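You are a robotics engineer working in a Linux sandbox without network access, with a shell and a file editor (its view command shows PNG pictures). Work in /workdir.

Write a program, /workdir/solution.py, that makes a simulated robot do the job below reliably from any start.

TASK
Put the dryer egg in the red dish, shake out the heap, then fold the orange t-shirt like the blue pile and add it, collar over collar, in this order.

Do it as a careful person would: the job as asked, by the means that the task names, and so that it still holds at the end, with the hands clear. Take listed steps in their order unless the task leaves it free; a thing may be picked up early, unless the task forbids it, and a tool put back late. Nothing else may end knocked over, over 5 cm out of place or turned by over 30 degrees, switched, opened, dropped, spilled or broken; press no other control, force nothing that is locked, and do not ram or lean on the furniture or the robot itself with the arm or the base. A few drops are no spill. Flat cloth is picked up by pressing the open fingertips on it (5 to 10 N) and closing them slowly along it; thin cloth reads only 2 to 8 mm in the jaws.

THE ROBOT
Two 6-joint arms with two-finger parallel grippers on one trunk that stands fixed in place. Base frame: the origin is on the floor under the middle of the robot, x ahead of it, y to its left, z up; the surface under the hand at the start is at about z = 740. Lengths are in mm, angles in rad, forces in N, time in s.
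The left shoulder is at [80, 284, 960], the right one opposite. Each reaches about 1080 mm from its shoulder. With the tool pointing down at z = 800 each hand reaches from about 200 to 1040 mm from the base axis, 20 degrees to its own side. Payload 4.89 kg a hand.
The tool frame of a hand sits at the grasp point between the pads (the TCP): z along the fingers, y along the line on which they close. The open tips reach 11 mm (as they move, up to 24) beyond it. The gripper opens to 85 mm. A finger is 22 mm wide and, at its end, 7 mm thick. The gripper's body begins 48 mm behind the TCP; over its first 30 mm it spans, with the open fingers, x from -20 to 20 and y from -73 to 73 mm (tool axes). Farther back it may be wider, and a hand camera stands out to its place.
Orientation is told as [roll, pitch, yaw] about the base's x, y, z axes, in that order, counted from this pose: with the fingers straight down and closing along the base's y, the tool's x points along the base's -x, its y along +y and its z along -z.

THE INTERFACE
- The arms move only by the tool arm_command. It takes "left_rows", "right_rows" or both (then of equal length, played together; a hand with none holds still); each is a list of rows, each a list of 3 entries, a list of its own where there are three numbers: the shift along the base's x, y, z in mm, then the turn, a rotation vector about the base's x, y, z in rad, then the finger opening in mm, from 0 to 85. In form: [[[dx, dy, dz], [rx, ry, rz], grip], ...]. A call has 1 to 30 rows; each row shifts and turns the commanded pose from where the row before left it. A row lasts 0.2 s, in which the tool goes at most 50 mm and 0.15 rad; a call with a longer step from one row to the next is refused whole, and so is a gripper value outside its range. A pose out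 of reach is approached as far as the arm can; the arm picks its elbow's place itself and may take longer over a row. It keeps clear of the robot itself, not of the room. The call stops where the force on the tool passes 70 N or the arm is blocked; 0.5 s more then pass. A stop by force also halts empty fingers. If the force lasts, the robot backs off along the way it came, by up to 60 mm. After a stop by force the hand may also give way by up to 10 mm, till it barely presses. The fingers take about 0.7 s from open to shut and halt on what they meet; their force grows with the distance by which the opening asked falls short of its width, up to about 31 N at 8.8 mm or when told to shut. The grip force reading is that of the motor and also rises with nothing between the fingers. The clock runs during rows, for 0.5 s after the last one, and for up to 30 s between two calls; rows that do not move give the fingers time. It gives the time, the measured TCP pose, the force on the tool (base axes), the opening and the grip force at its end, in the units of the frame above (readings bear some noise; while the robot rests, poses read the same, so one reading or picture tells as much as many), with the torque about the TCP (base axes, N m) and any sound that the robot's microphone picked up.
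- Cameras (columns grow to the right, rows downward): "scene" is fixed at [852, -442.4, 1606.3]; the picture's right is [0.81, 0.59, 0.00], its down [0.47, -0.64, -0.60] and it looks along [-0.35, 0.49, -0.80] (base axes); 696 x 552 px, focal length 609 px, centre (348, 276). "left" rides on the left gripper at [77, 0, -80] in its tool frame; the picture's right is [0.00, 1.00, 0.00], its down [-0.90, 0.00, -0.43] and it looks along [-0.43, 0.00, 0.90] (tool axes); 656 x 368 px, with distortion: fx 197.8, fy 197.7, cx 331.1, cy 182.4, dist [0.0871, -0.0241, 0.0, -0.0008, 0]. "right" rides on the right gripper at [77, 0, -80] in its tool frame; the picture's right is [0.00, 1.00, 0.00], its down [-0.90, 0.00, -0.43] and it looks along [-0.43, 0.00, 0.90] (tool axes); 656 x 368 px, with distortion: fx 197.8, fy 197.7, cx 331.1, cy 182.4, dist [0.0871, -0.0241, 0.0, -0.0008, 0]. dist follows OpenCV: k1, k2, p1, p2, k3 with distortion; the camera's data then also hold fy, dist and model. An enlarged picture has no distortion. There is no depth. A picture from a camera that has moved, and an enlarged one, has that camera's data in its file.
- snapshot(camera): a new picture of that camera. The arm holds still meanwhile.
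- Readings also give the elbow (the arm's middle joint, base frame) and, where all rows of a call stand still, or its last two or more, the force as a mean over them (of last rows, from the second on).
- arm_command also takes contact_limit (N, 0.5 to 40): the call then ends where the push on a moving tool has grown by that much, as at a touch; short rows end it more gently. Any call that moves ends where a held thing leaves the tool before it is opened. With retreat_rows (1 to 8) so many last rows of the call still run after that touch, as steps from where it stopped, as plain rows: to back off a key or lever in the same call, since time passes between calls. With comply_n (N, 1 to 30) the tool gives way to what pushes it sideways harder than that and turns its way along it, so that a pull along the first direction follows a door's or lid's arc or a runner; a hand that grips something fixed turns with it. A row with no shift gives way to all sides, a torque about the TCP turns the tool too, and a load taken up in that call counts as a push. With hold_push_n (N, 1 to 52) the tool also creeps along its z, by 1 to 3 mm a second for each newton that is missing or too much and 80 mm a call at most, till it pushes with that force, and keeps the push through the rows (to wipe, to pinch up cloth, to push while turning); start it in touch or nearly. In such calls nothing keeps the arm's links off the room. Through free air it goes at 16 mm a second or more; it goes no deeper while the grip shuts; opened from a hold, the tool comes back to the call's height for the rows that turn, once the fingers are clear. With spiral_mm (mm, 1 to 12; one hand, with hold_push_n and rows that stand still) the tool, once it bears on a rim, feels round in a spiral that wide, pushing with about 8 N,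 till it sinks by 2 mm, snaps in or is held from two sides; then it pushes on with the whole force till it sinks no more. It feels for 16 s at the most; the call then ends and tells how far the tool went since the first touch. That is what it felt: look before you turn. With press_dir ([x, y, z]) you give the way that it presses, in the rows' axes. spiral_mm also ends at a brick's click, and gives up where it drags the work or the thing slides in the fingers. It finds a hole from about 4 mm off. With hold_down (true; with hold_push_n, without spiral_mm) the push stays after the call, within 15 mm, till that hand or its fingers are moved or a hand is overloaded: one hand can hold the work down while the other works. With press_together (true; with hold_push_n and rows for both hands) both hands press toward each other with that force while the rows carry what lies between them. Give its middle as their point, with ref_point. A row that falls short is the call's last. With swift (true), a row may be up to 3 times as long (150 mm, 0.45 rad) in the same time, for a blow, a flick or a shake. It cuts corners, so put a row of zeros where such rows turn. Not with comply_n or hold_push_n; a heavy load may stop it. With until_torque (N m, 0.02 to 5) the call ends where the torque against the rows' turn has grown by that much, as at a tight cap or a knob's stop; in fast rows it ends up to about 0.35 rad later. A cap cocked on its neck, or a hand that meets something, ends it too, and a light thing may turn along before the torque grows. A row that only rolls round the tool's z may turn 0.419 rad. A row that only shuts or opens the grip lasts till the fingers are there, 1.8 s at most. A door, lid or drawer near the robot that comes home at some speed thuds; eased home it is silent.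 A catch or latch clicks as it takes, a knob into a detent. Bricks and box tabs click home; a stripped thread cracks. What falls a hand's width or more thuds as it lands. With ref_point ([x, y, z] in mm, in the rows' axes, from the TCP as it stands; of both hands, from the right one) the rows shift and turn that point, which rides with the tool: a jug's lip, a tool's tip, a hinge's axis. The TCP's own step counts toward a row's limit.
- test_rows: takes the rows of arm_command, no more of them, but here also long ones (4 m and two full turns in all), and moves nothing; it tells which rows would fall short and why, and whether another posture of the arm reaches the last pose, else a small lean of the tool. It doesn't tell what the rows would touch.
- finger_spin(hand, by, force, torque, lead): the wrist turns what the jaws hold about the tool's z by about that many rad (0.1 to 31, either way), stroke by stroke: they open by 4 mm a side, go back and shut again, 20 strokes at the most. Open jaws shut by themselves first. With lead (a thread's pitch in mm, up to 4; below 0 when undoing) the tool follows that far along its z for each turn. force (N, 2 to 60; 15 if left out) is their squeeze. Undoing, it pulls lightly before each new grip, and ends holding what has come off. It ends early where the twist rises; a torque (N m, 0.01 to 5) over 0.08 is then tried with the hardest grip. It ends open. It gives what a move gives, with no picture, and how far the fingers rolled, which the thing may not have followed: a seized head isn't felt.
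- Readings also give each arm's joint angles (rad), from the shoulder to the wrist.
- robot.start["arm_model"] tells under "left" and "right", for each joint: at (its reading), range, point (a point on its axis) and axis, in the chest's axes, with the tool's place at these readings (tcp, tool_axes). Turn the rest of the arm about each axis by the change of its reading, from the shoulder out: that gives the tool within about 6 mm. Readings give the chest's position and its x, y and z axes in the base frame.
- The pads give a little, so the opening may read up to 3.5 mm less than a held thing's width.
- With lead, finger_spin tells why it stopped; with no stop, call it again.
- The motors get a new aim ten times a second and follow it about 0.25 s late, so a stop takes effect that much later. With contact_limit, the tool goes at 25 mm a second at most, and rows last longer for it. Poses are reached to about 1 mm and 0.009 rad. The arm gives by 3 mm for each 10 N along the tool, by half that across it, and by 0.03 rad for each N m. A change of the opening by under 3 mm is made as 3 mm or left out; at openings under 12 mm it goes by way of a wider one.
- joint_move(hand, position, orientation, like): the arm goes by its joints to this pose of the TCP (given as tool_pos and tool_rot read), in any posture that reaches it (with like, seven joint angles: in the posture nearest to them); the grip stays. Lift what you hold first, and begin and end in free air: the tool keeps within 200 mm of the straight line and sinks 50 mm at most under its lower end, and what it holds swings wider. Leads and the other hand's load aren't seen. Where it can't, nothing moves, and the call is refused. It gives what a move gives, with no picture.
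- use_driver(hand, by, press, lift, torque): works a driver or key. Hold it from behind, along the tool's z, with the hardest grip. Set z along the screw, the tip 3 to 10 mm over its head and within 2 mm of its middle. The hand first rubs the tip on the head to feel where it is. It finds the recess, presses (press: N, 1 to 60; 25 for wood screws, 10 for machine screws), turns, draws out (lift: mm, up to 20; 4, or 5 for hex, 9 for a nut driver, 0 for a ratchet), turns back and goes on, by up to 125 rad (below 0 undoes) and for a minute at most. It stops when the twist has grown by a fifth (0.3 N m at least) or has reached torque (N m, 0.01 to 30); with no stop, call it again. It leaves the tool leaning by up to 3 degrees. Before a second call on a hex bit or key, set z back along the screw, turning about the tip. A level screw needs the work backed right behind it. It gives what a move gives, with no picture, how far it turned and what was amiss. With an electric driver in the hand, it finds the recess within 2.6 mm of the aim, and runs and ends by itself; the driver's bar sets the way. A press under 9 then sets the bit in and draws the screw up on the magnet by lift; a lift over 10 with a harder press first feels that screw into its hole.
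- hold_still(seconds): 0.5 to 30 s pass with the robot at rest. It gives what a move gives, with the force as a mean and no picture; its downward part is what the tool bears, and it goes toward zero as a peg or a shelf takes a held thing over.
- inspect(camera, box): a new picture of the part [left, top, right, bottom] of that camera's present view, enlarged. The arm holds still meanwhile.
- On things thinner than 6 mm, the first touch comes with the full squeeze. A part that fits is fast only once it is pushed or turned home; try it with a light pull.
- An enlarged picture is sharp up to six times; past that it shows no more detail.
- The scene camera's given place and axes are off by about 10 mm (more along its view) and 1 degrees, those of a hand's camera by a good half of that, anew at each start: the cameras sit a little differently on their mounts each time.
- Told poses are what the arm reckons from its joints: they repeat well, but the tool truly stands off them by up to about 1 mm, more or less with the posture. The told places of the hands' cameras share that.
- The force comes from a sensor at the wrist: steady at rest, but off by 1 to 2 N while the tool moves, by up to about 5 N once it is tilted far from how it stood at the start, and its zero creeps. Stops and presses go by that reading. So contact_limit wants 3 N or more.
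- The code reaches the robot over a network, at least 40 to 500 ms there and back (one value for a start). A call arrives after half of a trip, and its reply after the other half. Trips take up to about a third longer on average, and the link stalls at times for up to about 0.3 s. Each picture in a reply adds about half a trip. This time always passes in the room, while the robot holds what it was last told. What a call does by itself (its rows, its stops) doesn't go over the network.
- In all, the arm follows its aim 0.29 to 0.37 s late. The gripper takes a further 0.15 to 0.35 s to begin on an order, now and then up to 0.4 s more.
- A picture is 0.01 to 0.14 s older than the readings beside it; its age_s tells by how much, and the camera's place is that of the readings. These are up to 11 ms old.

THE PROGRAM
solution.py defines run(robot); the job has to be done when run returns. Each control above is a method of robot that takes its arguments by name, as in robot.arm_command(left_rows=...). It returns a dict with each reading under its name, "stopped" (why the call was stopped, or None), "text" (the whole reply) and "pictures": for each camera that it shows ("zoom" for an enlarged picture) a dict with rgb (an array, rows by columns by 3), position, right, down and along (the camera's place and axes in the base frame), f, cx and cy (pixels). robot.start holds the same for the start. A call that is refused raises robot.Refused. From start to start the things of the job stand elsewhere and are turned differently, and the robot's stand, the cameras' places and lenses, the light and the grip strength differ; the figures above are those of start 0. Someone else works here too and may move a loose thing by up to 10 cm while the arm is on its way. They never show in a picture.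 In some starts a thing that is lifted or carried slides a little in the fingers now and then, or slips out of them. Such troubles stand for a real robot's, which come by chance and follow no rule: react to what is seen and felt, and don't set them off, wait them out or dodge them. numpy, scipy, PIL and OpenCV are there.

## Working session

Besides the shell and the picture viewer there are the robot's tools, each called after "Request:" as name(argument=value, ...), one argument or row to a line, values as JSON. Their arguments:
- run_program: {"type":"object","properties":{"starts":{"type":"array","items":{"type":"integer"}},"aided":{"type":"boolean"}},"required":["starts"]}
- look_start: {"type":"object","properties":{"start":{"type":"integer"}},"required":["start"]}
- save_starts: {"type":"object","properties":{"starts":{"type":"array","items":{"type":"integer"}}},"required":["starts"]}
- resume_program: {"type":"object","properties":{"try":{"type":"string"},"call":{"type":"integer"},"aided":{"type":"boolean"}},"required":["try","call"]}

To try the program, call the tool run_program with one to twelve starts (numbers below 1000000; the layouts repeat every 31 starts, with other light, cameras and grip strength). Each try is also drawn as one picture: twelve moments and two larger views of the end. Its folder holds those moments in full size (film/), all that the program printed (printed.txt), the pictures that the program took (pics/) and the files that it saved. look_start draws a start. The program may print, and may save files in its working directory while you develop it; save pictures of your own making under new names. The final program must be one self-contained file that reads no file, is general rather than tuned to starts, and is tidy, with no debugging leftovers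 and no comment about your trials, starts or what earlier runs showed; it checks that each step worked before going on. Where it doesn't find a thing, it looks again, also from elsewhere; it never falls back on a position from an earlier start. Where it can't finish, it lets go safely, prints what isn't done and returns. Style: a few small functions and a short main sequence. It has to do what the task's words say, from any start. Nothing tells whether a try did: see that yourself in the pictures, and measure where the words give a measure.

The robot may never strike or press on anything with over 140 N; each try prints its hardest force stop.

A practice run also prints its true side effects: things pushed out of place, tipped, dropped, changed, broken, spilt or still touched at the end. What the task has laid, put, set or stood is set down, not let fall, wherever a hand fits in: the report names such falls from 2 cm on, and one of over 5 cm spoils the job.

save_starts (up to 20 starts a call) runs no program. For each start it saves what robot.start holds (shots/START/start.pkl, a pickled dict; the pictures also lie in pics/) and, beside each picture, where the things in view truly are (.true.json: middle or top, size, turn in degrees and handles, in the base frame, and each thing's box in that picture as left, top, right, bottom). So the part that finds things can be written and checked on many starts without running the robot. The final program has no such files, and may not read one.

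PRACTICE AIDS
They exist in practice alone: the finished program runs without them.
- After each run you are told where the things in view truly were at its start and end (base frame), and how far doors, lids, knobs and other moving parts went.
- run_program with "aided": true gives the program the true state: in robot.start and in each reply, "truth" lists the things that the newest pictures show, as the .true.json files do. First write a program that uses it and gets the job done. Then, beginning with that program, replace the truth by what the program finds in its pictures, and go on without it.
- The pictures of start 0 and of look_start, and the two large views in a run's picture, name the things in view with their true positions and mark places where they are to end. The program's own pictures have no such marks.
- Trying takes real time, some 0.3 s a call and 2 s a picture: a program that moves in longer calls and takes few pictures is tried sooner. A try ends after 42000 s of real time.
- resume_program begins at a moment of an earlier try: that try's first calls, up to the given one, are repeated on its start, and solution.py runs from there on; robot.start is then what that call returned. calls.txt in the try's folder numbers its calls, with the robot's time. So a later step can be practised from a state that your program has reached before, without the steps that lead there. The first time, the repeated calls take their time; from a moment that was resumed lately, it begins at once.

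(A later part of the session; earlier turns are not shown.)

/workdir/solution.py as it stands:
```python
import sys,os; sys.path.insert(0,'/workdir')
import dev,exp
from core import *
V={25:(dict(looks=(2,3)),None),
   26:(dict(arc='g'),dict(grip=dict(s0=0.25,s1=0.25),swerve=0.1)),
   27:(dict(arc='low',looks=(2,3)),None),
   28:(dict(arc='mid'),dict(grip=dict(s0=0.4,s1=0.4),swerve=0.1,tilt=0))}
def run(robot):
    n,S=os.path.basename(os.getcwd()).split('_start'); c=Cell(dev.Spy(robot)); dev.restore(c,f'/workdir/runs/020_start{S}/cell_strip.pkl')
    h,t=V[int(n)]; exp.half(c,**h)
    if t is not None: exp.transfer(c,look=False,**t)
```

View /workdir/tmp/v.png

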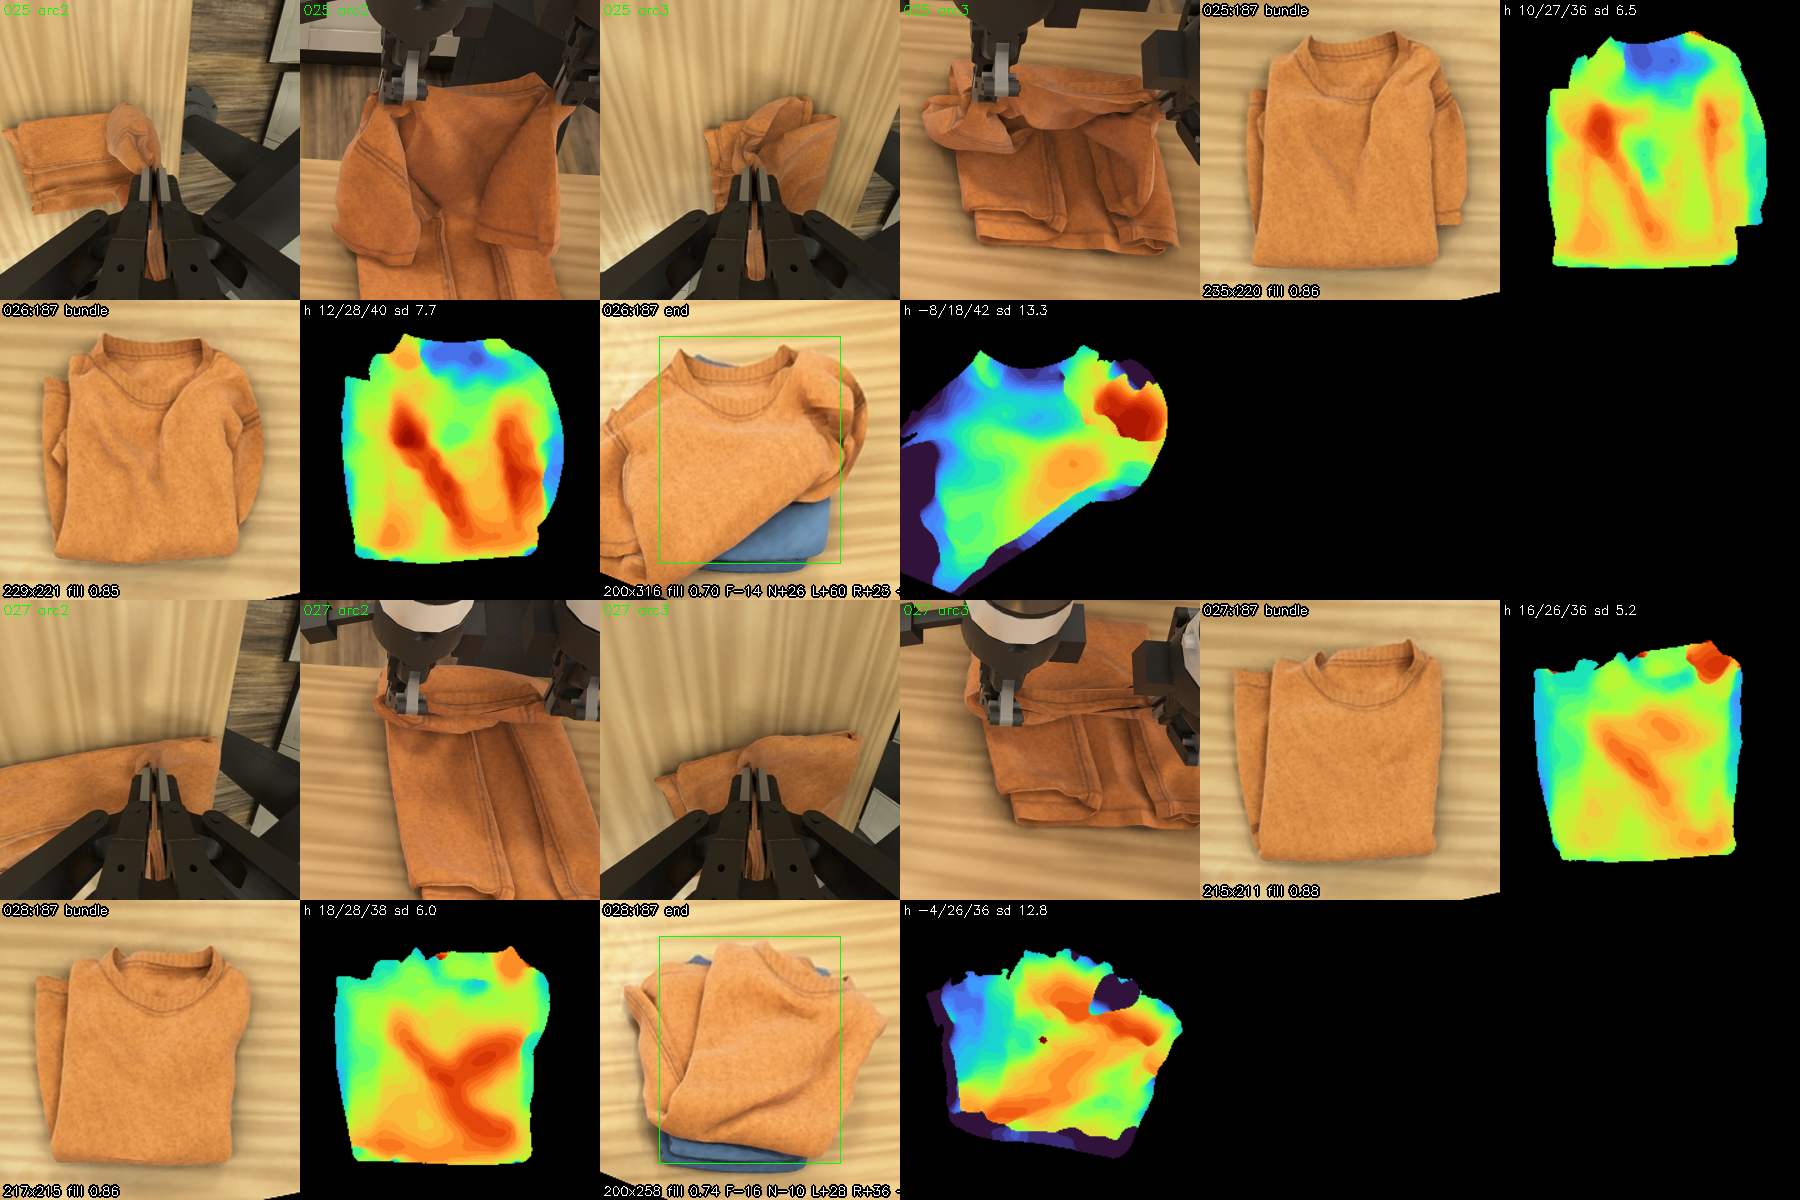

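```bash
cd /workdir && wc -l core.py exp.py dev.py solution.py && cat core.py
```

```text
  805 core.py
   79 exp.py
   44 dev.py
   11 solution.py
  939 total
"""Puts the dryer egg in its dish, shakes out the heap, folds the t-shirt and adds it to the pile.

Lengths are in mm. Directions on the table are as the robot sees them, and heights count from the table top.
"""
import itertools

import cv2
import numpy as np
from scipy import ndimage
from scipy.optimize import least_squares, minimize
from scipy.spatial.distance import cdist
from scipy.spatial.transform import Rotation
from scipy.special import expit
from scipy.stats import theilslopes

X, Y, Z = np.eye(3)
TABLE_HEIGHT = 740
HANDS = ("left", "right")
SIDE = {"left": 1, "right": -1}
SHOULDER = {hand: np.array([60, 420 * SIDE[hand], 220]) for hand in HANDS}
DRAG = 8  # how far a fold drags the cloth along
TILTS = sorted(np.arange(-5, 11) / 10, key=abs)

WOOD, EGG, DISH, PILE, SHIRT, GREY, DARK = range(7)
NAMES = {EGG: "dryer egg", DISH: "red dish", PILE: "blue pile", SHIRT: "orange t-shirt"}
# log(R/G) and log(G/B) of each kind of surface, less those of the table.
TINTS = np.array([(0, 0), (.03, -.75), (.58, -.23), (-.45, -.58), (.26, .21), (-.19, -.31)])


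class Trouble(Exception):
    """A step did not work."""


# Geometry

def unit(v):
    return v / np.linalg.norm(v)


def flat(v):
    return v * (1, 1, 0)


def heading(angle):
    return np.array([np.cos(angle), np.sin(angle), 0])


def bearing(v):
    return np.arctan2(v[1], v[0])


def left_of(v):
    return np.cross(Z, v)


def nearest_turn(angle, period, near):
    return (angle - near + period / 2) % period + near - period / 2


# The arms

def pose(tip, yaw=0.0, roll=0.0, lean=0.0, grip=0.0):
    """Place of the shut fingertips, the hand's turn and its opening.

    At yaw 0 the fingers close along y; roll points them toward y, lean toward x.
    """
    return np.array([*tip, yaw, roll, lean, grip], float)


def tool(p):
    """TCP and rotation for a pose."""
    turn = Rotation.from_euler("ZXY", p[3:6] * (1, 1, -1))
    return p[:3] + turn.apply(24 * Z), turn


def shortening(opening):
    """How far the fingertips stand back at this opening from where they are when shut."""
    return 56.1 - np.sqrt(57.15 ** 2 - (opening / 2 - 5) ** 2)


def arm(hand, p):
    """The reach left over at a pose, outward or inward, and balls (x, y, z, radius) that cover the arm there."""
    tcp, turn = tool(p)
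    ahead, across, back = turn.as_matrix().T
    side, shoulder, wrist = SIDE[hand], SHOULDER[hand], tcp + 242 * back
    away = flat(wrist - shoulder)
    radial = heading(bearing(away) + side * np.arcsin(min(1, 134 / np.linalg.norm(away))))
    offset = side * left_of(radial)
    knuckle = wrist - 100 * unit(np.cross(left_of(radial), back))
    r, z = (knuckle - shoulder) @ radial, knuckle[2] - shoulder[2]
    span = np.hypot(r, z)
    rise = np.arctan2(z, r) + np.arccos(np.clip((span ** 2 + 425 ** 2 - 392 ** 2) / (850 * span), -1, 1))
    elbow = shoulder + 425 * (np.cos(rise) * radial + np.sin(rise) * Z)
    limbs = [(shoulder - 138 * offset, elbow - 138 * offset, 58), (elbow, knuckle + 127 * offset, 48),
             (knuckle + 127 * offset, knuckle, 45), (knuckle, wrist, 45), (wrist + 50 * back, tcp + 100 * back, 45),
             (tcp + 65 * back - 45 * across, tcp + 65 * back + 45 * across, 28),
             (tcp + 85 * back, tcp + 85 * back - 77 * ahead, 25), (tcp + 60 * back, tcp, 20)]
    balls = np.vstack([np.linspace([*a, r], [*b, r], 9) for a, b, r in limbs])
    return min(817 - span, np.linalg.norm(away) - 280), balls


def gap(a, b):
    return (cdist(a[:, :3], b[:, :3]) - a[:, 3:] - b[:, 3]).min()


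def easiest(choices):
    """Picks one pose for each hand, the earlier the better, so that the arms reach and keep apart: (strain, step)."""
    rated = [[(p, rank, *arm(hand, p)) for rank, p in enumerate(poses)] for hand, poses in choices.items()]

    def strain(combination):
        total = sum(0.7 * rank + max(0, 20 - spare) for _, rank, spare, _ in combination)
        if len(combination) == 2:
            total += max(0, 35 - gap(*(entry[3] for entry in combination)))
        return total

    best = min(itertools.product(*rated), key=strain)
    return strain(best), {hand: entry[0] for hand, entry in zip(choices, best)}


def tilted(hand, p, level):
    """The pose with the fingers ever more tilted from or to the shoulder; `level` keeps its roll."""
    away = unit(flat(p[:3] - SHOULDER[hand]))
    roll, lean = away @ left_of(heading(p[3])), away @ heading(p[3])
    if level:
        roll, lean = 0, np.copysign(0.65, lean)
    return [p + pose(11 * abs(np.sin(t * lean)) * Z, 0, t * roll, t * lean) for t in TILTS]


def within_reach(step, level=False):
    return easiest({hand: tilted(hand, p, level) for hand, p in step.items()})[1]


def halfway(hand, a, b, early):
    """The pose between two others, bowed away from the shoulder; `early` gives it the second's height and turn."""
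    middle = (a + b) / 2
    if early:
        middle[2:] = b[2:]
    away, *ends = (flat(p[:3] - SHOULDER[hand]) for p in (middle, a, b))
    radius = min(380, np.linalg.norm(ends, axis=1).mean())
    return middle + pose(unit(away) * max(0, radius - np.linalg.norm(away)))


# Pictures

def project(picture, points):
    d = points - picture["position"]
    depth = d @ picture["along"]
    depth = np.where(depth > 1, depth, np.nan)
    x, y = d @ picture["right"] / depth, d @ picture["down"] / depth
    if picture.get("dist") is not None:
        k1, k2, p1, p2, k3 = picture["dist"]
        r2 = np.where(x * x + y * y < 3.2, x * x + y * y, np.nan)
        k = 1 + k1 * r2 + k2 * r2 ** 2 + k3 * r2 ** 3
        x, y = x * k + 2 * p1 * x * y + p2 * (r2 + 2 * x * x), y * k + p1 * (r2 + 2 * y * y) + 2 * p2 * x * y
    return np.stack([picture["cx"] + picture["f"] * x, picture["cy"] + picture.get("fy", picture["f"]) * y], -1)


def colours(picture, points):
    """What the picture shows at a grid of points; black outside it."""
    pixels = np.nan_to_num(project(picture, points), nan=-9).astype(np.float32)
    return cv2.remap(picture["rgb"], pixels[..., 0], pixels[..., 1], cv2.INTER_LINEAR)


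def plan_view(picture, centre, half, step):
    """The picture laid onto the level plane through `centre`: grid points and their colours."""
    ticks = np.arange(half, -half, -step)
    points = centre + ticks[:, None, None] * X + ticks[None, :, None] * Y
    return points, colours(picture, points)


def remounted(picture, error):
    """The picture with its camera shifted and turned in its own axes."""
    axes = np.array([picture["right"], picture["down"], picture["along"]]).T
    right, down, along = (axes @ Rotation.from_rotvec(error[3:]).as_matrix()).T
    return dict(picture, position=picture["position"] + axes @ error[:3], right=right, down=down, along=along)


def tint(rgb):
    logs = np.log(cv2.GaussianBlur(rgb.astype(np.float32), (0, 0), 0.8) + 4)
    return logs[..., :2] - logs[..., 1:]


def classify(rgb, wood):
    """The kind of surface at each pixel, given roughly the table's tint."""
    shade = tint(rgb) - wood
    for _ in range(2):
        kinds = np.linalg.norm(shade[..., None, :] - TINTS, axis=-1).argmin(-1)
        kinds[rgb.max(-1) < 55] = DARK
        if (kinds == WOOD).any():
            shade = shade - np.median(shade[kinds == WOOD], 0)
    return kinds


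def surfaces(rgb, wood):
    """Kinds of surface in a wide view, where the duller floor is not taken for the table, and the table's tint."""
    light = cv2.GaussianBlur(rgb[..., 0], (0, 0), 1.5)
    woody = classify(rgb, wood) == WOOD
    wood = np.median(tint(rgb)[woody & (light >= np.percentile(light[woody], 75))], 0)
    kinds = classify(rgb, wood)
    kinds[(kinds == WOOD) & (light < cv2.threshold(light[woody], 0, 255, cv2.THRESH_OTSU)[0])] = GREY
    return kinds, wood


def largest(mask):
    labels, count = ndimage.label(ndimage.binary_opening(mask))
    if not count:
        return labels > 0
    return ndimage.binary_fill_holes(labels == 1 + np.bincount(labels.ravel())[1:].argmax())


# Outlines

def rectangle(points, roughly):
    """Centre, axis nearest to `roughly`, and (length, width) of the least box round the points."""
    centre, _, degrees = cv2.minAreaRect(points[:, :2].astype(np.float32))
    axis = max((heading(np.radians(degrees + 90 * k)) for k in range(4)), key=lambda v: v @ roughly)
    return np.array([*centre, 0]), axis, (np.ptp(points @ axis), np.ptp(points @ left_of(axis)))


def folded_outline(points):
    """Like rectangle, for a folded shirt: the axis points to the end that the neck notches."""
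    centre, axis, size = rectangle(points, X)
    if size[0] < size[1]:
        axis, size = left_of(axis), size[::-1]
    return centre, min(axis, -axis, key=lambda end: (edge(points, centre, end) - centre) @ end), np.array(size)


def edge(points, through, outward, band=10):
    """Where the line from `through` along `outward` leaves the points."""
    near = points[np.abs((points - through) @ left_of(outward)) < band]
    if not len(near):
        raise Trouble("the cloth is not where its edge should be")
    return through + outward * np.percentile((near - through) @ outward, 99.5)


def corners(points, end):
    """The left and the right corner of the cloth's end that lies toward `end`, seen along it."""
    return [flat(points[np.argsort(points @ (end + side * left_of(end)))[-4:]].mean(0)) for side in (1, -1)]


def guide_line(points, end, depth, sides=(1, -1)):
    """The line along one side of the cloth, or midway between both, from `end` to `depth`: its start and direction."""
    start = np.mean(corners(points, end), 0)
    marks = [np.mean([edge(points, start - d * end, side * left_of(end)) for side in sides], 0)
             for d in np.linspace(40, depth, 6)]
    axis = unit(np.mean(marks[:3], 0) - np.mean(marks[3:], 0))
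    middle = np.mean(marks, 0)
    return middle + ((start - middle) @ axis) * axis, axis


def longest(points, roughly):
    """The direction of the longest line through the points."""
    hull = cv2.convexHull(points[:, :2].astype(np.float32))[:, 0]
    a, b = np.unravel_index(cdist(hull, hull).argmax(), (len(hull), len(hull)))
    line = unit(np.append(hull[a] - hull[b], 0))
    return line if line @ roughly > 0 else -line


def loose_end(points, outward, depth, toward):
    """Where to take the end of the cloth that sticks out along `outward`, near its side that lies `toward`."""
    end = flat(points[points @ outward > (points @ outward).max() - depth])
    across = left_of(outward) * np.sign(left_of(outward) @ toward)
    low, high = np.percentile(end @ across, (2, 98))
    middle = end.mean(0)
    middle += across * (max((low + high) / 2, high - 22) - middle @ across)
    return edge(end, middle, outward, 12) - 14 * outward


def fit_table(points, votes):
    """The rectangle that takes in the most votes: centre, axis away from the robot, half depth and half length."""
    def loss(x):
        d, ahead = points[::2, ::2] - (*x[:2], 0), heading(x[2] / 500)
        inside = expit((x[3] - abs(d @ ahead)) / 5) * expit((x[4] - abs(d @ left_of(ahead))) / 5)
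        return -(votes[::2, ::2] * inside).sum()

    top = points[largest(ndimage.binary_opening(votes > 0, iterations=4))]
    across = np.linalg.svd(top - top.mean(0), full_matrices=False)[2][1]
    centre, ahead, size = rectangle(top, across * np.sign(across[0]))
    x = minimize(loss, [*centre[:2], 500 * bearing(ahead), size[0] / 2, size[1] / 2], method="BFGS",
                 options={"maxiter": 30}).x
    return np.array([*x[:2], 0]), heading(x[2] / 500), x[3], x[4]


class Cell:
    """The robot with what it has learnt of its surroundings."""

    def __init__(self, robot):
        self.robot = robot
        self.state = dict(robot.start)
        self.aim = {hand: pose(0 * Z, grip=min(85, self.state[hand + "_gripper_width"])) for hand in HANDS}
        self.take_measured_poses(HANDS)
        self.lookouts = itertools.cycle(((500, 315, 416), (450, 520, 416), (600, 230, 380)))
        self.mount = np.zeros(6)
        self.wood = np.array([0.19, 0.31])
        self.table = self.fold_size = self.pile = None
        self.places, self.creases = {}, {}
        self.origin, self.ahead, self.left = 0 * X, X, Y

    def take_measured_poses(self, hands):
        for hand in hands:
            turn = Rotation.from_euler("xyz", self.state[hand + "_tool_rot"])
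            yaw, roll, pitch = turn.as_euler("ZXY")
            tip = self.state[hand + "_tool_pos"] - turn.apply(24 * Z) - TABLE_HEIGHT * Z
            self.aim[hand] = pose(tip, nearest_turn(yaw, 2 * np.pi, self.aim[hand][3]), roll, -pitch, self.aim[hand][6])

    def go(self, *steps, pace=49, **options):
        """Runs through steps {hand: pose}. Gives the reason if the robot stopped early, else None."""
        hands = [hand for hand in HANDS if any(hand in step for step in steps)]
        rows = {hand: [] for hand in hands}
        for step in steps:
            count = 1
            for hand, p in step.items():
                change = p - self.aim[hand]
                twist = np.abs(change[3:6]).sum()
                count = max(count, (np.linalg.norm(change[:3]) + 24 * twist) / pace,
                            twist / (0.44 if options.get("swift") else 0.147))
            for hand in hands:
                goal = step.get(hand, self.aim[hand])
                path = [tool(p) for p in np.linspace(self.aim[hand], goal, int(np.ceil(count)) + 1)]
                rows[hand] += [[(b - a).tolist(), (s * r.inv()).as_rotvec().tolist(), goal[6]]
                               for (a, r), (b, s) in zip(path, path[1:])]
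                self.aim[hand] = goal
        for first in range(0, len(rows[hands[0]]), 30):
            self.state.update(self.robot.arm_command(
                **{hand + "_rows": rows[hand][first:first + 30] for hand in hands}, **options))
            reason = self.state["stopped"] or ("out of reach" if "out of reach" in self.state["text"] else None)
            if reason:
                self.take_measured_poses(hands)
                return reason
        return None

    def reach(self, *steps, **options):
        """Like go, but an early stop is trouble."""
        reason = self.go(*steps, **options)
        if reason:
            raise Trouble(reason)

    def move(self, *steps, **options):
        """Like reach, with the hands tilted as far as the arms need."""
        self.reach(*map(within_reach, steps), **options)

    def travel(self, step):
        """Takes the hands through free air, one after the other if the arms would else come too close."""
        def route(early, turns):
            poses = [dict(self.aim)]
            for hands in turns:
                poses.append({**poses[-1], **{h: halfway(h, self.aim[h], step[h], early) for h in hands if h in step}})
                poses.append({**poses[-1], **{h: step[h] for h in hands if h in step}})
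            return poses

        def room(poses):
            return min(40, *(gap(*(arm(hand, a[hand] + t * (b[hand] - a[hand]))[1] for hand in HANDS))
< truncated lines 359-521 >
..., picture["cy"])))

    def misfit(x):
        misses = [2 * (project(remounted(picture, x[:6]), x[6:]) - pixel) for picture, pixel in sightings]
        return np.concatenate([*misses, x[:3] / 4, x[3:6] / 0.007])

    cell.mount += least_squares(misfit, [*np.zeros(6), *egg], x_scale=[1, 1, 1, .002, .002, .002, 1, 1, 1]).x[:6]


def near_edge(cell, near, ahead):
    """A point on the table's near edge and the direction square to it, from a close look."""
    picture = cell.photograph(near + 60 * ahead, 400, bearing(ahead))
    depths, sides = np.arange(-60, 60, 1.5), np.arange(-180, 181, 12)
    points = near + depths[:, None, None] * ahead + sides[None, :, None] * left_of(ahead)
    light = colours(dict(picture, rgb=cv2.GaussianBlur(picture["rgb"], (0, 0), 1)), points)[..., 0].astype(float)
    steps = depths[np.cumsum(light - light.mean(0), 0).argmin(0)] + 0.75
    slope, offset = theilslopes(steps, sides, method="joint")[:2]
    return near + offset * ahead, unit(ahead - slope * left_of(ahead))


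def choose_work_area(cell):
    """Sets the size to fold to, and the line along which to spread the shirt: clear of dish and pile, in easy reach."""
    centre, ahead, depth, length = cell.table
    left, middle = left_of(ahead), centre - depth * ahead
    dish, pile = cell.find(DISH, 24, 350), cell.find(PILE, 34, 400)
    cell.fold_size = folded_outline(pile)[2]

    def stretch(origin):
        return max(np.linalg.norm(flat(origin + inward * ahead + SIDE[hand] * aside * left - SHOULDER[hand]))
                   for hand in HANDS for inward, aside in ((430, 160), (170, -240)))

    least = max(((dish - middle) @ left).max() + 280, ((pile - middle) @ left).max() + 250)
    places = [middle + aside * left for aside in np.linspace(min(least, length - 285), length - 285, 60)]
    cell.origin, cell.ahead = near_edge(cell, min(places, key=stretch), ahead)
    cell.left = left_of(cell.ahead)


# The egg

def set_egg_down(cell, place, yaw):
    """Carries the egg low over to a place and lowers it till it touches. Tells whether it got all the way down."""
    cell.move({"right": cell.shifted("right", (54 - cell.aim["right"][2]) * Z)},
              {"right": pose(place + 54 * Z, yaw, grip=30)})
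    if cell.state["right_gripper_width"] < 36:
        raise Trouble("the egg slipped out of the fingers")
    cell.go({"right": cell.shifted("right", -50 * Z)}, pace=3, contact_limit=4)
    return cell.aim["right"][2] < 24


def egg_is_in_dish(cell):
    dish = rectangle(cell.find(DISH, 24, 300), X)[0]
    return np.linalg.norm(flat(cell.find(EGG, 24, 300).mean(0)) - dish) < 40


def put_egg_in_dish(cell):
    dish, along, _ = rectangle(cell.find(DISH, 24, 350), X)
    shell = cell.find(EGG, 23, 240)
    egg = flat(shell.mean(0))
    lengthwise = np.linalg.svd(shell - shell.mean(0), full_matrices=False)[2][0]
    if np.linalg.norm(dish - egg) < 125:
        lengthwise = dish - egg
    yaw = nearest_turn(bearing(lengthwise), np.pi, bearing(egg - SHOULDER["right"]) - 0.2)
    cell.move(*({"right": pose(egg + height * Z, yaw, grip=85)} for height in (90, 50)))
    cell.move({"right": pose(egg + 6 * Z, yaw, grip=85)}, pace=5, contact_limit=6)
    cell.go({"right": cell.shifted("right", grip=30)})
    if cell.state["right_gripper_width"] < 36:
        raise Trouble("the fingers missed the egg")
    if not set_egg_down(cell, dish, nearest_turn(bearing(along) + np.pi / 4, np.pi / 2, yaw)):
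        set_egg_down(cell, egg, yaw)
    cell.places[EGG] = cell.aim["right"][:3]
    cell.let_go(["right"], 56)
    if not egg_is_in_dish(cell):
        raise Trouble("the egg is not in the dish")


# Spreading the shirt

def draw_out(cell, distance=165):
    """Pulls the loose end on the heap's right away from it, which bares the other end too."""
    cloth = cell.find(SHIRT, 3, 450)
    end = cloth[(cloth @ longest(cloth, cell.left)).argmin()]
    outward = unit(flat(end - cloth.mean(0)))
    start = loose_end(cloth, outward, 18, cell.ahead)
    pull = unit(0.5 * unit(flat(SHOULDER["right"] - start)) - cell.left)
    hand = "left" if (start + distance / 2 * pull)[1] > 0 else "right"
    yaw = cell.yaw_across(hand, left_of(outward))
    cell.park()
    cell.pinch({hand: (start, yaw)}, 40)
    cell.move(*({hand: pose(start + along * pull + height * Z, yaw)}
                for along, height in ((20, 20), (distance - 20, 20), (distance, 3))), pace=35)
    cell.check_hold([hand])
    cell.let_go([hand])
    cell.places[SHIRT] = cloth.mean(0) + distance / 2 * pull


def shake_out(cell, stroke=45):
    """Lifts the shirt by the cuffs, pulls it taut, shakes it and lays it down with the hem away from the robot."""
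    cloth = cell.find(SHIRT, 3, 500)
    line = cell.left if np.ptp(cloth @ cell.ahead) > 280 and np.ptp(cloth @ cell.left) > 400 else longest(cloth, cell.left)
    ends = {hand: loose_end(cloth, SIDE[hand] * line, 30, cell.ahead) for hand in HANDS}
    yaws = {hand: cell.yaw_across(hand, left_of(line)) for hand in HANDS}
    cell.pinch({hand: (ends[hand], yaws[hand]) for hand in HANDS}, 40)
    cell.move({hand: pose(ends[hand] + 140 * Z, yaws[hand]) for hand in HANDS}, cell.abreast(230, 355, 360))
    cell.go(cell.abreast(230, 355, 580), pace=10, contact_limit=3)
    cell.check_hold(HANDS)
    span = np.linalg.norm(cell.aim["left"][:3] - cell.aim["right"][:3])
    cell.move(*(cell.abreast(230, 400 + swing, span - 24) for swing in (stroke, stroke, -stroke, -stroke) * 3),
              pace=140, swift=True)
    cell.move(*(cell.abreast(depth, height, span - slack) for depth, height, slack in
                ((343, 295, 0), (303, 245, 0), (103, 65, 6), (63, 25, 12), (33, 2, 20))))
    cell.check_hold(HANDS)
    cell.let_go(HANDS)
    cell.places[SHIRT] = cell.spot(160)


def pull_flat(cell, depth=432):
    """Lifts the hem till the top of the shirt drops open over the table's edge, then draws all of it onto the table."""
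    ends = corners(cell.find(SHIRT, 4, 600), cell.ahead)
    across = unit(ends[0] - ends[1])
    axis, span = -left_of(across), np.linalg.norm(ends[0] - ends[1]) - 30
    cell.pinch({hand: (end - 4 * axis - 15 * SIDE[hand] * across, cell.yaw_across(hand, axis))
                for hand, end in zip(HANDS, ends)}, 44)
    swing = ((25, 260), (55, 260), (85, 262), *[(100, 265)] * 6, (75, 275), (50, 305))
    cell.move(*(cell.abreast(45 + radius * np.cos(np.radians(angle)), radius * np.sin(np.radians(angle)), span)
                for angle, radius in swing),
              *(cell.abreast(depth - short, height, span) for short, height in ((70, 100), (25, 25), (0, 4))))
    cell.check_hold(HANDS)
    cell.let_go(HANDS)
    cell.places[SHIRT] = cell.spot(230)


def spread(cell):
    """Shakes the shirt out, lays it flat and checks by its outline that it lies open."""
    shake_out(cell)
    pull_flat(cell)
    cloth = cell.find(SHIRT, 4, 600)
    hem, axis = guide_line(cloth, cell.ahead, 200)
    across, (length, width) = (cloth - hem) @ left_of(axis), cell.fold_size
    if (np.ptp(cloth @ axis) < 1.8 * length or min(across.max(), -across.min()) < 0.9 * width
            or np.linalg.norm(np.subtract(*corners(cloth, axis))) < 1.55 * width):
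        raise Trouble("the shirt does not lie flat")


# Folding

def fold(cell, edges, crease, outward, opening=42, inset=4, loop=0, drop=8, tilt=0.5, arch=0.85, slide=0, drift=lambda: 0 * Z):
    """Takes the cloth's edge at {hand: point} and lays it over the crease line.

    The cloth is first drawn outward by `slide`; `drift` tells, half way, how far the lower layer has shifted.
    """
    yaws = {hand: cell.yaw_across(hand, outward) for hand in edges}
    cell.pinch({hand: (point - inset * outward, yaws[hand]) for hand, point in edges.items()}, opening)
    taken = {hand: cell.shifted(hand, slide * outward + 12 * Z) for hand in edges}
    if slide:
        cell.move(taken, pace=30)
    steps = [{} for _ in range(5)]
    for hand, point in edges.items():
        flap = (point - crease) @ outward - inset - DRAG
        hinge = flat(point) - (inset + flap - slide) * outward
        roll = tilt * left_of(heading(yaws[hand])) @ outward
        top = arch * flap
        arc = ((0.8 * flap, 0.35 * top), (0.6 * flap, 0.7 * top), (0, top), (-0.6 * flap, 0.6 * top + drop),
               (loop + opening / 2 - DRAG - flap, drop))
        for k, (out, up) in enumerate(arc):
            steps[k][hand] = pose(hinge + out * outward + up * Z, yaws[hand], roll * max(0, k - 1) / 3)
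    if cell.go(*map(within_reach, steps[:3]), pace=35) or not cell.holds(edges):
        cell.move(taken, pace=35)
        raise Trouble("the edge could not be lifted")
    shift = pose(drift())
    steps = [{hand: p + shift for hand, p in step.items()} for step in steps[3:]]
    if cell.go(*map(within_reach, steps), pace=35):
        cell.move(steps[-1], pace=35)
    cell.let_go(edges, 40, -outward)


def fold_side(cell, side, crease, axis):
    """Folds in what lies beyond the crease on the left (1) or the right (-1), by the hem's corner and the sleeve."""
    outward = side * left_of(axis)
    for tries in range(3):
        cloth = cell.find(SHIRT, 4, 600)
        points = edge(cloth, crease - 18 * axis, outward), edge(cloth, crease - 315 * axis, outward, 5)
        points = [point for point in points if (point - crease) @ outward > 25]
        if not points:
            return
        edges = min((dict(zip(hands, points)) for hands in (HANDS, HANDS[::-1])), key=lambda edges: easiest(
            {hand: tilted(hand, pose(point, cell.yaw_across(hand, outward)), True) for hand, point in edges.items()})[0])
        fold(cell, edges, crease, outward, drop=8 if side == 1 else 12)
    raise Trouble("the side does not stay folded in")


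def fold_left_side(cell):
    if "left" not in cell.creases:
        hem, axis = guide_line(cell.find(SHIRT, 4, 600), cell.ahead, 200)
        cell.creases["left"] = hem + (cell.fold_size[1] / 2 + DRAG) * left_of(axis), axis
    fold_side(cell, 1, *cell.creases["left"])


def fold_right_side(cell):
    if "right" not in cell.creases:
        hem, axis = guide_line(cell.find(SHIRT, 4, 600), cell.ahead, 360, [1])
        cell.creases["right"] = hem - (cell.fold_size[1] - 16) * left_of(axis), axis
    fold_side(cell, -1, *cell.creases["right"])


def hem_drift(cell, expected, axis):
    """How far the middle of the hem lies from where it is expected, seen from the right hand as it stands."""
    picture = remounted(cell.picture(cell.robot.snapshot(camera="right")), cell.mount)
    points, rgb = plan_view(picture, expected + 8 * Z, 200, 1.5)
    end = largest((classify(rgb, cell.wood) == SHIRT) & ((points - expected) @ axis > -70))
    shift = np.mean(corners(points[end], axis), 0) - expected if end.any() else 0 * Z
    return shift if np.linalg.norm(shift) < 45 else 0 * Z


HALF = dict(opening=48, inset=6, loop=0, drop=16, tilt=0.6, arch=0.92)
def fold_in_half(cell):
    """Lays the collar end over the hem end, to the pile's length; first draws the shirt nearer if the arms need it."""
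    cloth = cell.find(SHIRT, 6, 600)
    hem, axis = guide_line(cloth, cell.ahead, 0.8 * np.ptp(cloth @ cell.ahead))
    length, left = np.percentile((hem - cloth) @ axis, 99.9), left_of(axis)
    if length < 1.6 * cell.fold_size[0]:
        raise Trouble("the shirt is not folded to the pile's size")
    chest = hem - (length - 80) * axis
    edges = {hand: edge(cloth, edge(cloth, chest, SIDE[hand] * left, 25) - 14 * SIDE[hand] * left, -axis, 6) for hand in HANDS}
    stretch = max(np.linalg.norm(flat(hem + SIDE[hand] * 80 * left - SHOULDER[hand])) for hand in HANDS)
    slide = np.clip(stretch - 800, 0, 150)
    crease = hem - (length - cell.fold_size[0] - 14) * axis
    cell.places[SHIRT] = crease + (cell.fold_size[0] / 2 - slide) * axis
    fold(cell, edges, crease, -axis, slide=slide, drift=lambda: hem_drift(cell, hem - (slide + DRAG) * axis, axis), **HALF)
    if np.abs(rectangle(cell.find(SHIRT, 18, 400), axis)[2] - cell.fold_size).max() > 35:
        raise Trouble("the shirt is not folded to the pile's size")


# The pile

MOVE = dict(opening=70, anchored=1, at=100, lift=115, tilt=0.0, slant=0)
def draw_onto(cell, centre, axis):
    """Takes the folded shirt by the middle of its right side and draws it sideways onto the pile.

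    The shirt trails like a cart, so the hand swings out past the pile's middle line to bring it in square.
    """
    opening, anchored, at, lift, tilt, slant = MOVE.values()
    inset = 5
    cloth, (length, width) = cell.find(SHIRT, 18, 400), cell.fold_size
    middle, back = guide_line(cloth, -cell.ahead, 160)
    trail, laid = left_of(-back), left_of(axis)
    start = edge(cloth, middle - at * back, -trail)
    yaw, turn = cell.yaw_across("right", trail), nearest_turn(bearing(laid) - bearing(trail), 2 * np.pi, 0)
    if abs(turn) > 1 or (start - centre) @ laid < width / 2 + 20:
        raise Trouble("the shirt cannot be drawn onto the pile from where it lies")
    cell.pinch({"right": (start + inset * trail, yaw)}, opening, anchored * trail, slant)
    held = inset + opening / 2
    goal = centre + (at + 9 - length / 2) * axis + ((start - middle) @ trail + held - 16) * laid
    start, run_up = flat(cell.aim["right"][:3]), width - held + 52
    approach = laid - 0.5 * ((start + 155 * trail - goal) @ axis) / run_up * axis
    away = unit(goal + run_up * approach - start)
    cell.move({"right": pose(start + 20 * away + 30 * Z, yaw, tilt / 2)},
              {"right": pose(start + 60 * away + 75 * Z, yaw + turn / 3, tilt)},
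              *({"right": pose(goal + out * approach + up * Z, yaw + turn, tilt)} for out, up in
                ((run_up, 85), (run_up - 70, lift), (65, lift), (20, (50 + lift) / 2), (0, 54))), pace=30)
    cell.check_hold(["right"])
    cell.let_go(["right"], 36, -laid)


def add_to_pile(cell):
    centre, axis, size = folded_outline(cell.find(PILE, 34, 400))
    if np.abs(size - cell.fold_size).max() > 20:
        raise Trouble("the pile is partly covered")
    draw_onto(cell, centre, axis)
    cell.pile, cell.places[SHIRT] = (centre, axis), centre


def check_pile(cell):
    offsets = (cell.find(SHIRT, 52, 400) - cell.pile[0]) @ np.array([cell.pile[1], left_of(cell.pile[1])]).T
    misfit = np.abs(np.abs(np.percentile(offsets, (0.2, 99.8), axis=0)) - cell.fold_size / 2).max()
    if misfit > 25:
        raise Trouble(f"an edge of the shirt is {misfit:.0f} mm off the pile's")


JOB = (("put the dryer egg in the red dish", (survey, put_egg_in_dish)),
       ("shake out the heap", (calibrate, choose_work_area, draw_out, spread)),
       ("fold the t-shirt", (fold_left_side, fold_right_side, fold_in_half)),
       ("add it to the pile", (add_to_pile, check_pile)))


def run(robot):
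    cell = Cell(robot)
    for done, (_, steps) in enumerate(JOB):
        if not all(map(cell.persist, steps)):
            print("Not done:", "; ".join(name for name, _ in JOB[done:]))
            break
    cell.park()
```

```bash
cd /workdir && cat exp.py && cat solution.py && cat dev.py && cat tmp/driver_full.py
```

```text
"""transfer experiments from a kept bundle"""
import pickle,cv2
from core import *
import core,dev
from dev import log
N=[0]
def shot(c,tag):
    N[0]+=1
    r=c.robot.inspect(camera='right',box=[190,90,470,330])['pictures']['zoom']['rgb']
    cv2.imwrite(f'shot_{N[0]}_{tag}.png',r[...,::-1])
def scene(c,tag,target):
    p=c.picture(c.robot.snapshot(camera='scene')); u,v=project(p,target)
    u=int(np.clip(u,100,595)); v=int(np.clip(v,85,466))
    N[0]+=1; r=c.robot.inspect(camera='scene',box=[u-100,v-85,u+100,v+85])['pictures']['zoom']['rgb']
    cv2.imwrite(f'shot_{N[0]}_{tag}.png',r[...,::-1])
def scoop(c,point,yaw,trail,opening=70,deep=40,s0=0.25,s1=0.25,anchored=1,sink=2,rise=0,rows=12,look=True,shove=0):
    sign=left_of(heading(yaw))@trail
    def at(w,k):
        s=s0+(s1-s0)*k
        inner=point+(deep-(1-anchored)*(opening-w)+shove*min(1,3*k))*trail
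        outer=inner-w*np.cos(s)*trail+(7*np.sin(s)-sink+rise*k*k)*Z
        return pose(outer+w/2*(np.cos(s)*trail+np.sin(s)*Z)+shortening(w)*(np.sin(s)*trail-np.cos(s)*Z),yaw,sign*s,grip=w)
    first=within_reach({'right':at(opening,0)},level=True)['right']; extra=first-at(opening,0)
    c.travel(within_reach({'right':first+pose(130*Z)}))
    c.reach({'right':first+pose(40*Z)}); c.reach({'right':first+pose(10*Z)},{'right':first},{'right':first})
    if look: shot(c,'down')
    W=np.linspace(opening,12,rows+1)[1:]; P=[at(w,(opening-w)/(opening-12))+extra for w in W]
    last=at(6,1)+extra; last[6]=0
    if look:
        c.reach(*({'right':p} for p in P[:2*rows//3])); shot(c,'half'); P=P[2*rows//3:]
    c.reach(*({'right':p} for p in P),*[{'right':last}]*3)
    if look: shot(c,'shut')
def transfer(c,grip={},at=100,lift=110,tilt=None,release=36,swerve=0.25,along=6,beyond=16,low=54,look=True,pace=30):
    centre,axis,size=folded_outline(c.find(PILE,34,400))
    cloth,(length,width)=c.find(SHIRT,18,400),c.fold_size
    middle,back=guide_line(cloth,-c.ahead,160); trail,laid=left_of(-back),left_of(axis)
    start=edge(cloth,middle-at*back,-trail)
    yaw,turn=c.yaw_across('right',trail),nearest_turn(bearing(laid)-bearing(trail),2*np.pi,0)
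    scoop(c,start,yaw,trail,look=look,**grip); held=grip.get('deep',40); t0=c.aim['right'][4]; tilt=t0 if tilt is None else tilt
    goal=centre+(at+along-length/2)*axis+((start-middle)@trail+held-beyond)*laid
    start,run_up=flat(c.aim['right'][:3]),width-held+52
    d=start-goal; approach=laid-swerve*(d@axis)/max(100,d@laid-run_up)*axis
    away=unit(goal+run_up*approach-start)
    c.move({'right':pose(start+20*away+30*Z,yaw,(t0+tilt)/2)},{'right':pose(start+60*away+75*Z,yaw+turn/3,tilt)},pace=pace)
    if look: shot(c,'lift'); scene(c,'lift',c.aim['right'][:3])
    P=[{'right':pose(goal+out*approach+up*Z,yaw+turn,tilt)} for out,up in((run_up,85),(run_up-70,lift),(65,lift),(20,(low+lift)/2),(0,low))]
    c.move(*P[:2],pace=pace)
    if look: scene(c,'climb',c.aim['right'][:3]-50*Z)
    c.move(*P[2:],pace=pace)
    if look: scene(c,'laid',c.aim['right'][:3]+40*laid)
    c.let_go(['right'],release,-laid)
    c.places[SHIRT]=centre; pickle.dump((centre,axis,size),open('pile.pkl','wb')); dev.relief(c,centre+55*Z,'end')
UP=((0.8,0.32),(0.6,0.64))
ARCS=dict(taut=(*UP,(0,.92),(-.6,.63)), g=(*UP,(0,.92),(-.4,.58),(-.75,.28)), low=((.8,.18),(.4,.3),(0,.33),(-.5,.3),(-.8,.2)),
          mid=((.8,.25),(.5,.48),(0,.55),(-.5,.42),(-.8,.22)))
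def half(c,arc='taut',opening=48,inset=6,loop=0,drop=16,tilt=0.6,pace=35,looks=(),swift=False,more=14,side=14,limit=800):
    cloth=c.find(SHIRT,6,600); hem,axis=guide_line(cloth,c.ahead,360)
    length,left=np.percentile((hem-cloth)@axis,99.9),left_of(axis); chest=hem-(length-80)*axis
    edges={h:edge(cloth,edge(cloth,chest,SIDE[h]*left,25)-side*SIDE[h]*left,-axis,6) for h in HANDS}
    stretch=max(np.linalg.norm(flat(hem+SIDE[h]*80*left-SHOULDER[h])) for h in HANDS); slide=np.clip(stretch-limit,0,150)
    crease=hem-(length-c.fold_size[0]-more)*axis; c.places[SHIRT]=crease+(c.fold_size[0]/2-slide)*axis; outward=-axis
    yaws={h:c.yaw_across(h,outward) for h in edges}
    c.pinch({h:(p-inset*outward,yaws[h]) for h,p in edges.items()},opening)
    if slide: c.move({h:c.shifted(h,slide*outward+12*Z) for h in edges},pace=30)
    A=ARCS[arc]; steps=[{} for _ in range(len(A)+1)]
    for h,p in edges.items():
        flap=(p-crease)@outward-inset-DRAG; hinge=flat(p)-(inset+flap-slide)*outward; roll=tilt*left_of(heading(yaws[h]))@outward
        for k,(out,up) in enumerate([(a*flap,b*flap) for a,b in A]+[(loop+opening/2-DRAG-flap,drop)]):
            steps[k][h]=pose(hinge+out*outward+up*Z,yaws[h],roll*np.clip((0.6-out/flap)/1.5,0,1))
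    first=0
    for k in (*looks,len(steps)-1):
        if swift and first>0: c.move(*steps[first:k+1],pace=140,swift=True)
        else: c.move(*steps[first:k+1],pace=pace)
        first=k+1
        if k<len(steps)-1:
            N[0]+=1; cv2.imwrite(f'shot_{N[0]}_arc{k}.png',c.robot.inspect(camera='right',box=[150,0,510,368])['pictures']['zoom']['rgb'][...,::-1])
            scene(c,f'arc{k}',(c.aim['left'][:3]+c.aim['right'][:3])/2-50*Z)
    c.let_go(edges,40,-outward)
    dev.relief(c,flat(c.places[SHIRT])+15*Z,'bundle')
import sys,os; sys.path.insert(0,'/workdir')
import dev,exp
from core import *
V={25:(dict(looks=(2,3)),None),
   26:(dict(arc='g'),dict(grip=dict(s0=0.25,s1=0.25),swerve=0.1)),
   27:(dict(arc='low',looks=(2,3)),None),
   28:(dict(arc='mid'),dict(grip=dict(s0=0.4,s1=0.4),swerve=0.1,tilt=0))}
def run(robot):
    n,S=os.path.basename(os.getcwd()).split('_start'); c=Cell(dev.Spy(robot)); dev.restore(c,f'/workdir/runs/020_start{S}/cell_strip.pkl')
    h,t=V[int(n)]; exp.half(c,**h)
    if t is not None: exp.transfer(c,look=False,**t)
"""Logging wrapper for practice runs."""
import sys,os,time,builtins,pickle,inspect as _i
import numpy as np, cv2, core
np.set_printoptions(precision=1,suppress=True,linewidth=200)
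def log(*a):
    with open('log.txt','a') as f: builtins.print(*a,file=f)
SKIP=('go','run','<module>','move','reach','persist','<lambda>','g','plan_view')
def stack(): return [x.function for x in _i.stack(0)[1:12] if x.function not in SKIP and os.path.basename(x.filename) in('core.py','solution.py')]
class Spy:
    def __init__(s,robot):
        s.r=robot; s.start=robot.start; s.Refused=robot.Refused; s.t0=time.time(); s.T={}; s.n=0; s.note(robot.start); s.cell=None
    def note(s,r):
        seen=set()
        for t in r.get('truth',[]):
            if t['name'] not in seen: s.T[t['name']]=t; seen.add(t['name'])
    def __getattr__(s,k):
        f=getattr(s.r,k)
        def g(**kw):
            r=f(**kw); s.note(r); s.n+=1
            who='<'.join(stack())
            if k=='arm_command':
                notes=[l for l in r['text'].split('\n') if not l.startswith(('left_','right_','clock','chest')) and 'joints allow' not in l and l!=r['stopped']]
                log(f"{s.n} [{r.get('clock')}|{time.time()-s.t0:.0f}] {who}",*[f"{h[0].upper()}{np.round(r[h+'_tool_pos']).astype(int)} r{np.round(r[h+'_tool_rot'],2).tolist()} w{r[h+'_gripper_width']} F{np.array(r[h+'_force'])}" for h in('left','right') if h+'_rows' in kw],r['stopped'] or '',*notes)
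            elif 'truth' in r and 'orange t-shirt' in s.T and k=='inspect' and 'calibrate' not in who and 'egg' not in who:
                t=s.T['orange t-shirt']; log(s.n,'   shirt',{k:(np.array(v).astype(int).tolist() if isinstance(v,list) else v) for k,v in t.items() if k not in('name','box')})
            return r
        return g
_pv=core.plan_view; count=[0]
def plan_view(picture,centre,half,step):
    pts,rgb=_pv(picture,centre,half,step); count[0]+=1
    fr=[x for x in _i.stack(0)[1:6]]; who=[x for x in stack() if x!='find']; kind=next((x.frame.f_locals['kind'] for x in fr if x.function=='find'),0)
    name=f'top_{count[0]:02d}_{who[0] if who else "end"}_{kind}'
    pickle.dump((pts[0,0],step,rgb),open(name+'.pkl','wb')); return pts,rgb
core.plan_view=plan_view
def relief(c,target,tag):
    """three views for an offline height map"""
    side=core.left_of(core.unit(core.flat(target-core.SHOULDER['right'])))
    P=[c.photograph(target+a*side,380) for a in(-75,75,0)]
    pickle.dump((target,P),open(f'relief_{tag}.pkl','wb'))
def keep(c,tag):
    d={k:v for k,v in c.__dict__.items() if k not in('robot','state','lookouts')}
    pickle.dump(d,open(f'cell_{tag}.pkl','wb')); log('KEPT',tag,'after call',c.robot.n)
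def restore(c,f):
    d=pickle.load(open(f,'rb')); c.__dict__.update(d)
import sys,os,pickle,traceback; sys.path.insert(0,'/workdir')
import dev
from dev import log
from core import *
import core
A=dict(); B=dict(opening=60,anchored=0.5,lift=105,tilt=0.4,slant=0.1); C=dict(opening=64,lift=110,tilt=0.2,slant=0.05)
H1=dict(); H2=dict(opening=44,inset=6); H3=dict(opening=44,inset=9,tilt=0.7)
V={187:(H1,A),218:(H2,B),189:(H3,C),204:(H1,B),194:(H2,A),186:(H3,B),190:(H1,C),213:(H2,C),205:(H3,A),188:(H1,A),214:(H2,B),200:(H3,C)}
def run(robot):
    S=int(os.getcwd().split('start')[-1]); spy=dev.Spy(robot); c=Cell(spy); v=V.get(S,({},{}))
    core.HALF.update(v[0]); core.MOVE.update(v[1]); log(core.HALF,core.MOVE)
    for _,steps in core.JOB:
        for f in steps:
            if not c.persist(getattr(core,f.__name__),tries=2):
                log('FAILED',f.__name__); spy.snapshot(camera='scene'); c.photograph(c.spot(230,4),700); return
            if f is spread: dev.keep(c,'flat')
            if f is fold_right_side: dev.keep(c,'strip')
            if f is fold_in_half: dev.relief(c,flat(c.places[SHIRT])+15*Z,'bundle'); dev.keep(c,'bundle')
            if f is add_to_pile:
                ce,ax=c.pile; pickle.dump((ce,ax,c.fold_size),open('pile.pkl','wb')); dev.relief(c,ce+55*Z,'end')
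    c.park()
```

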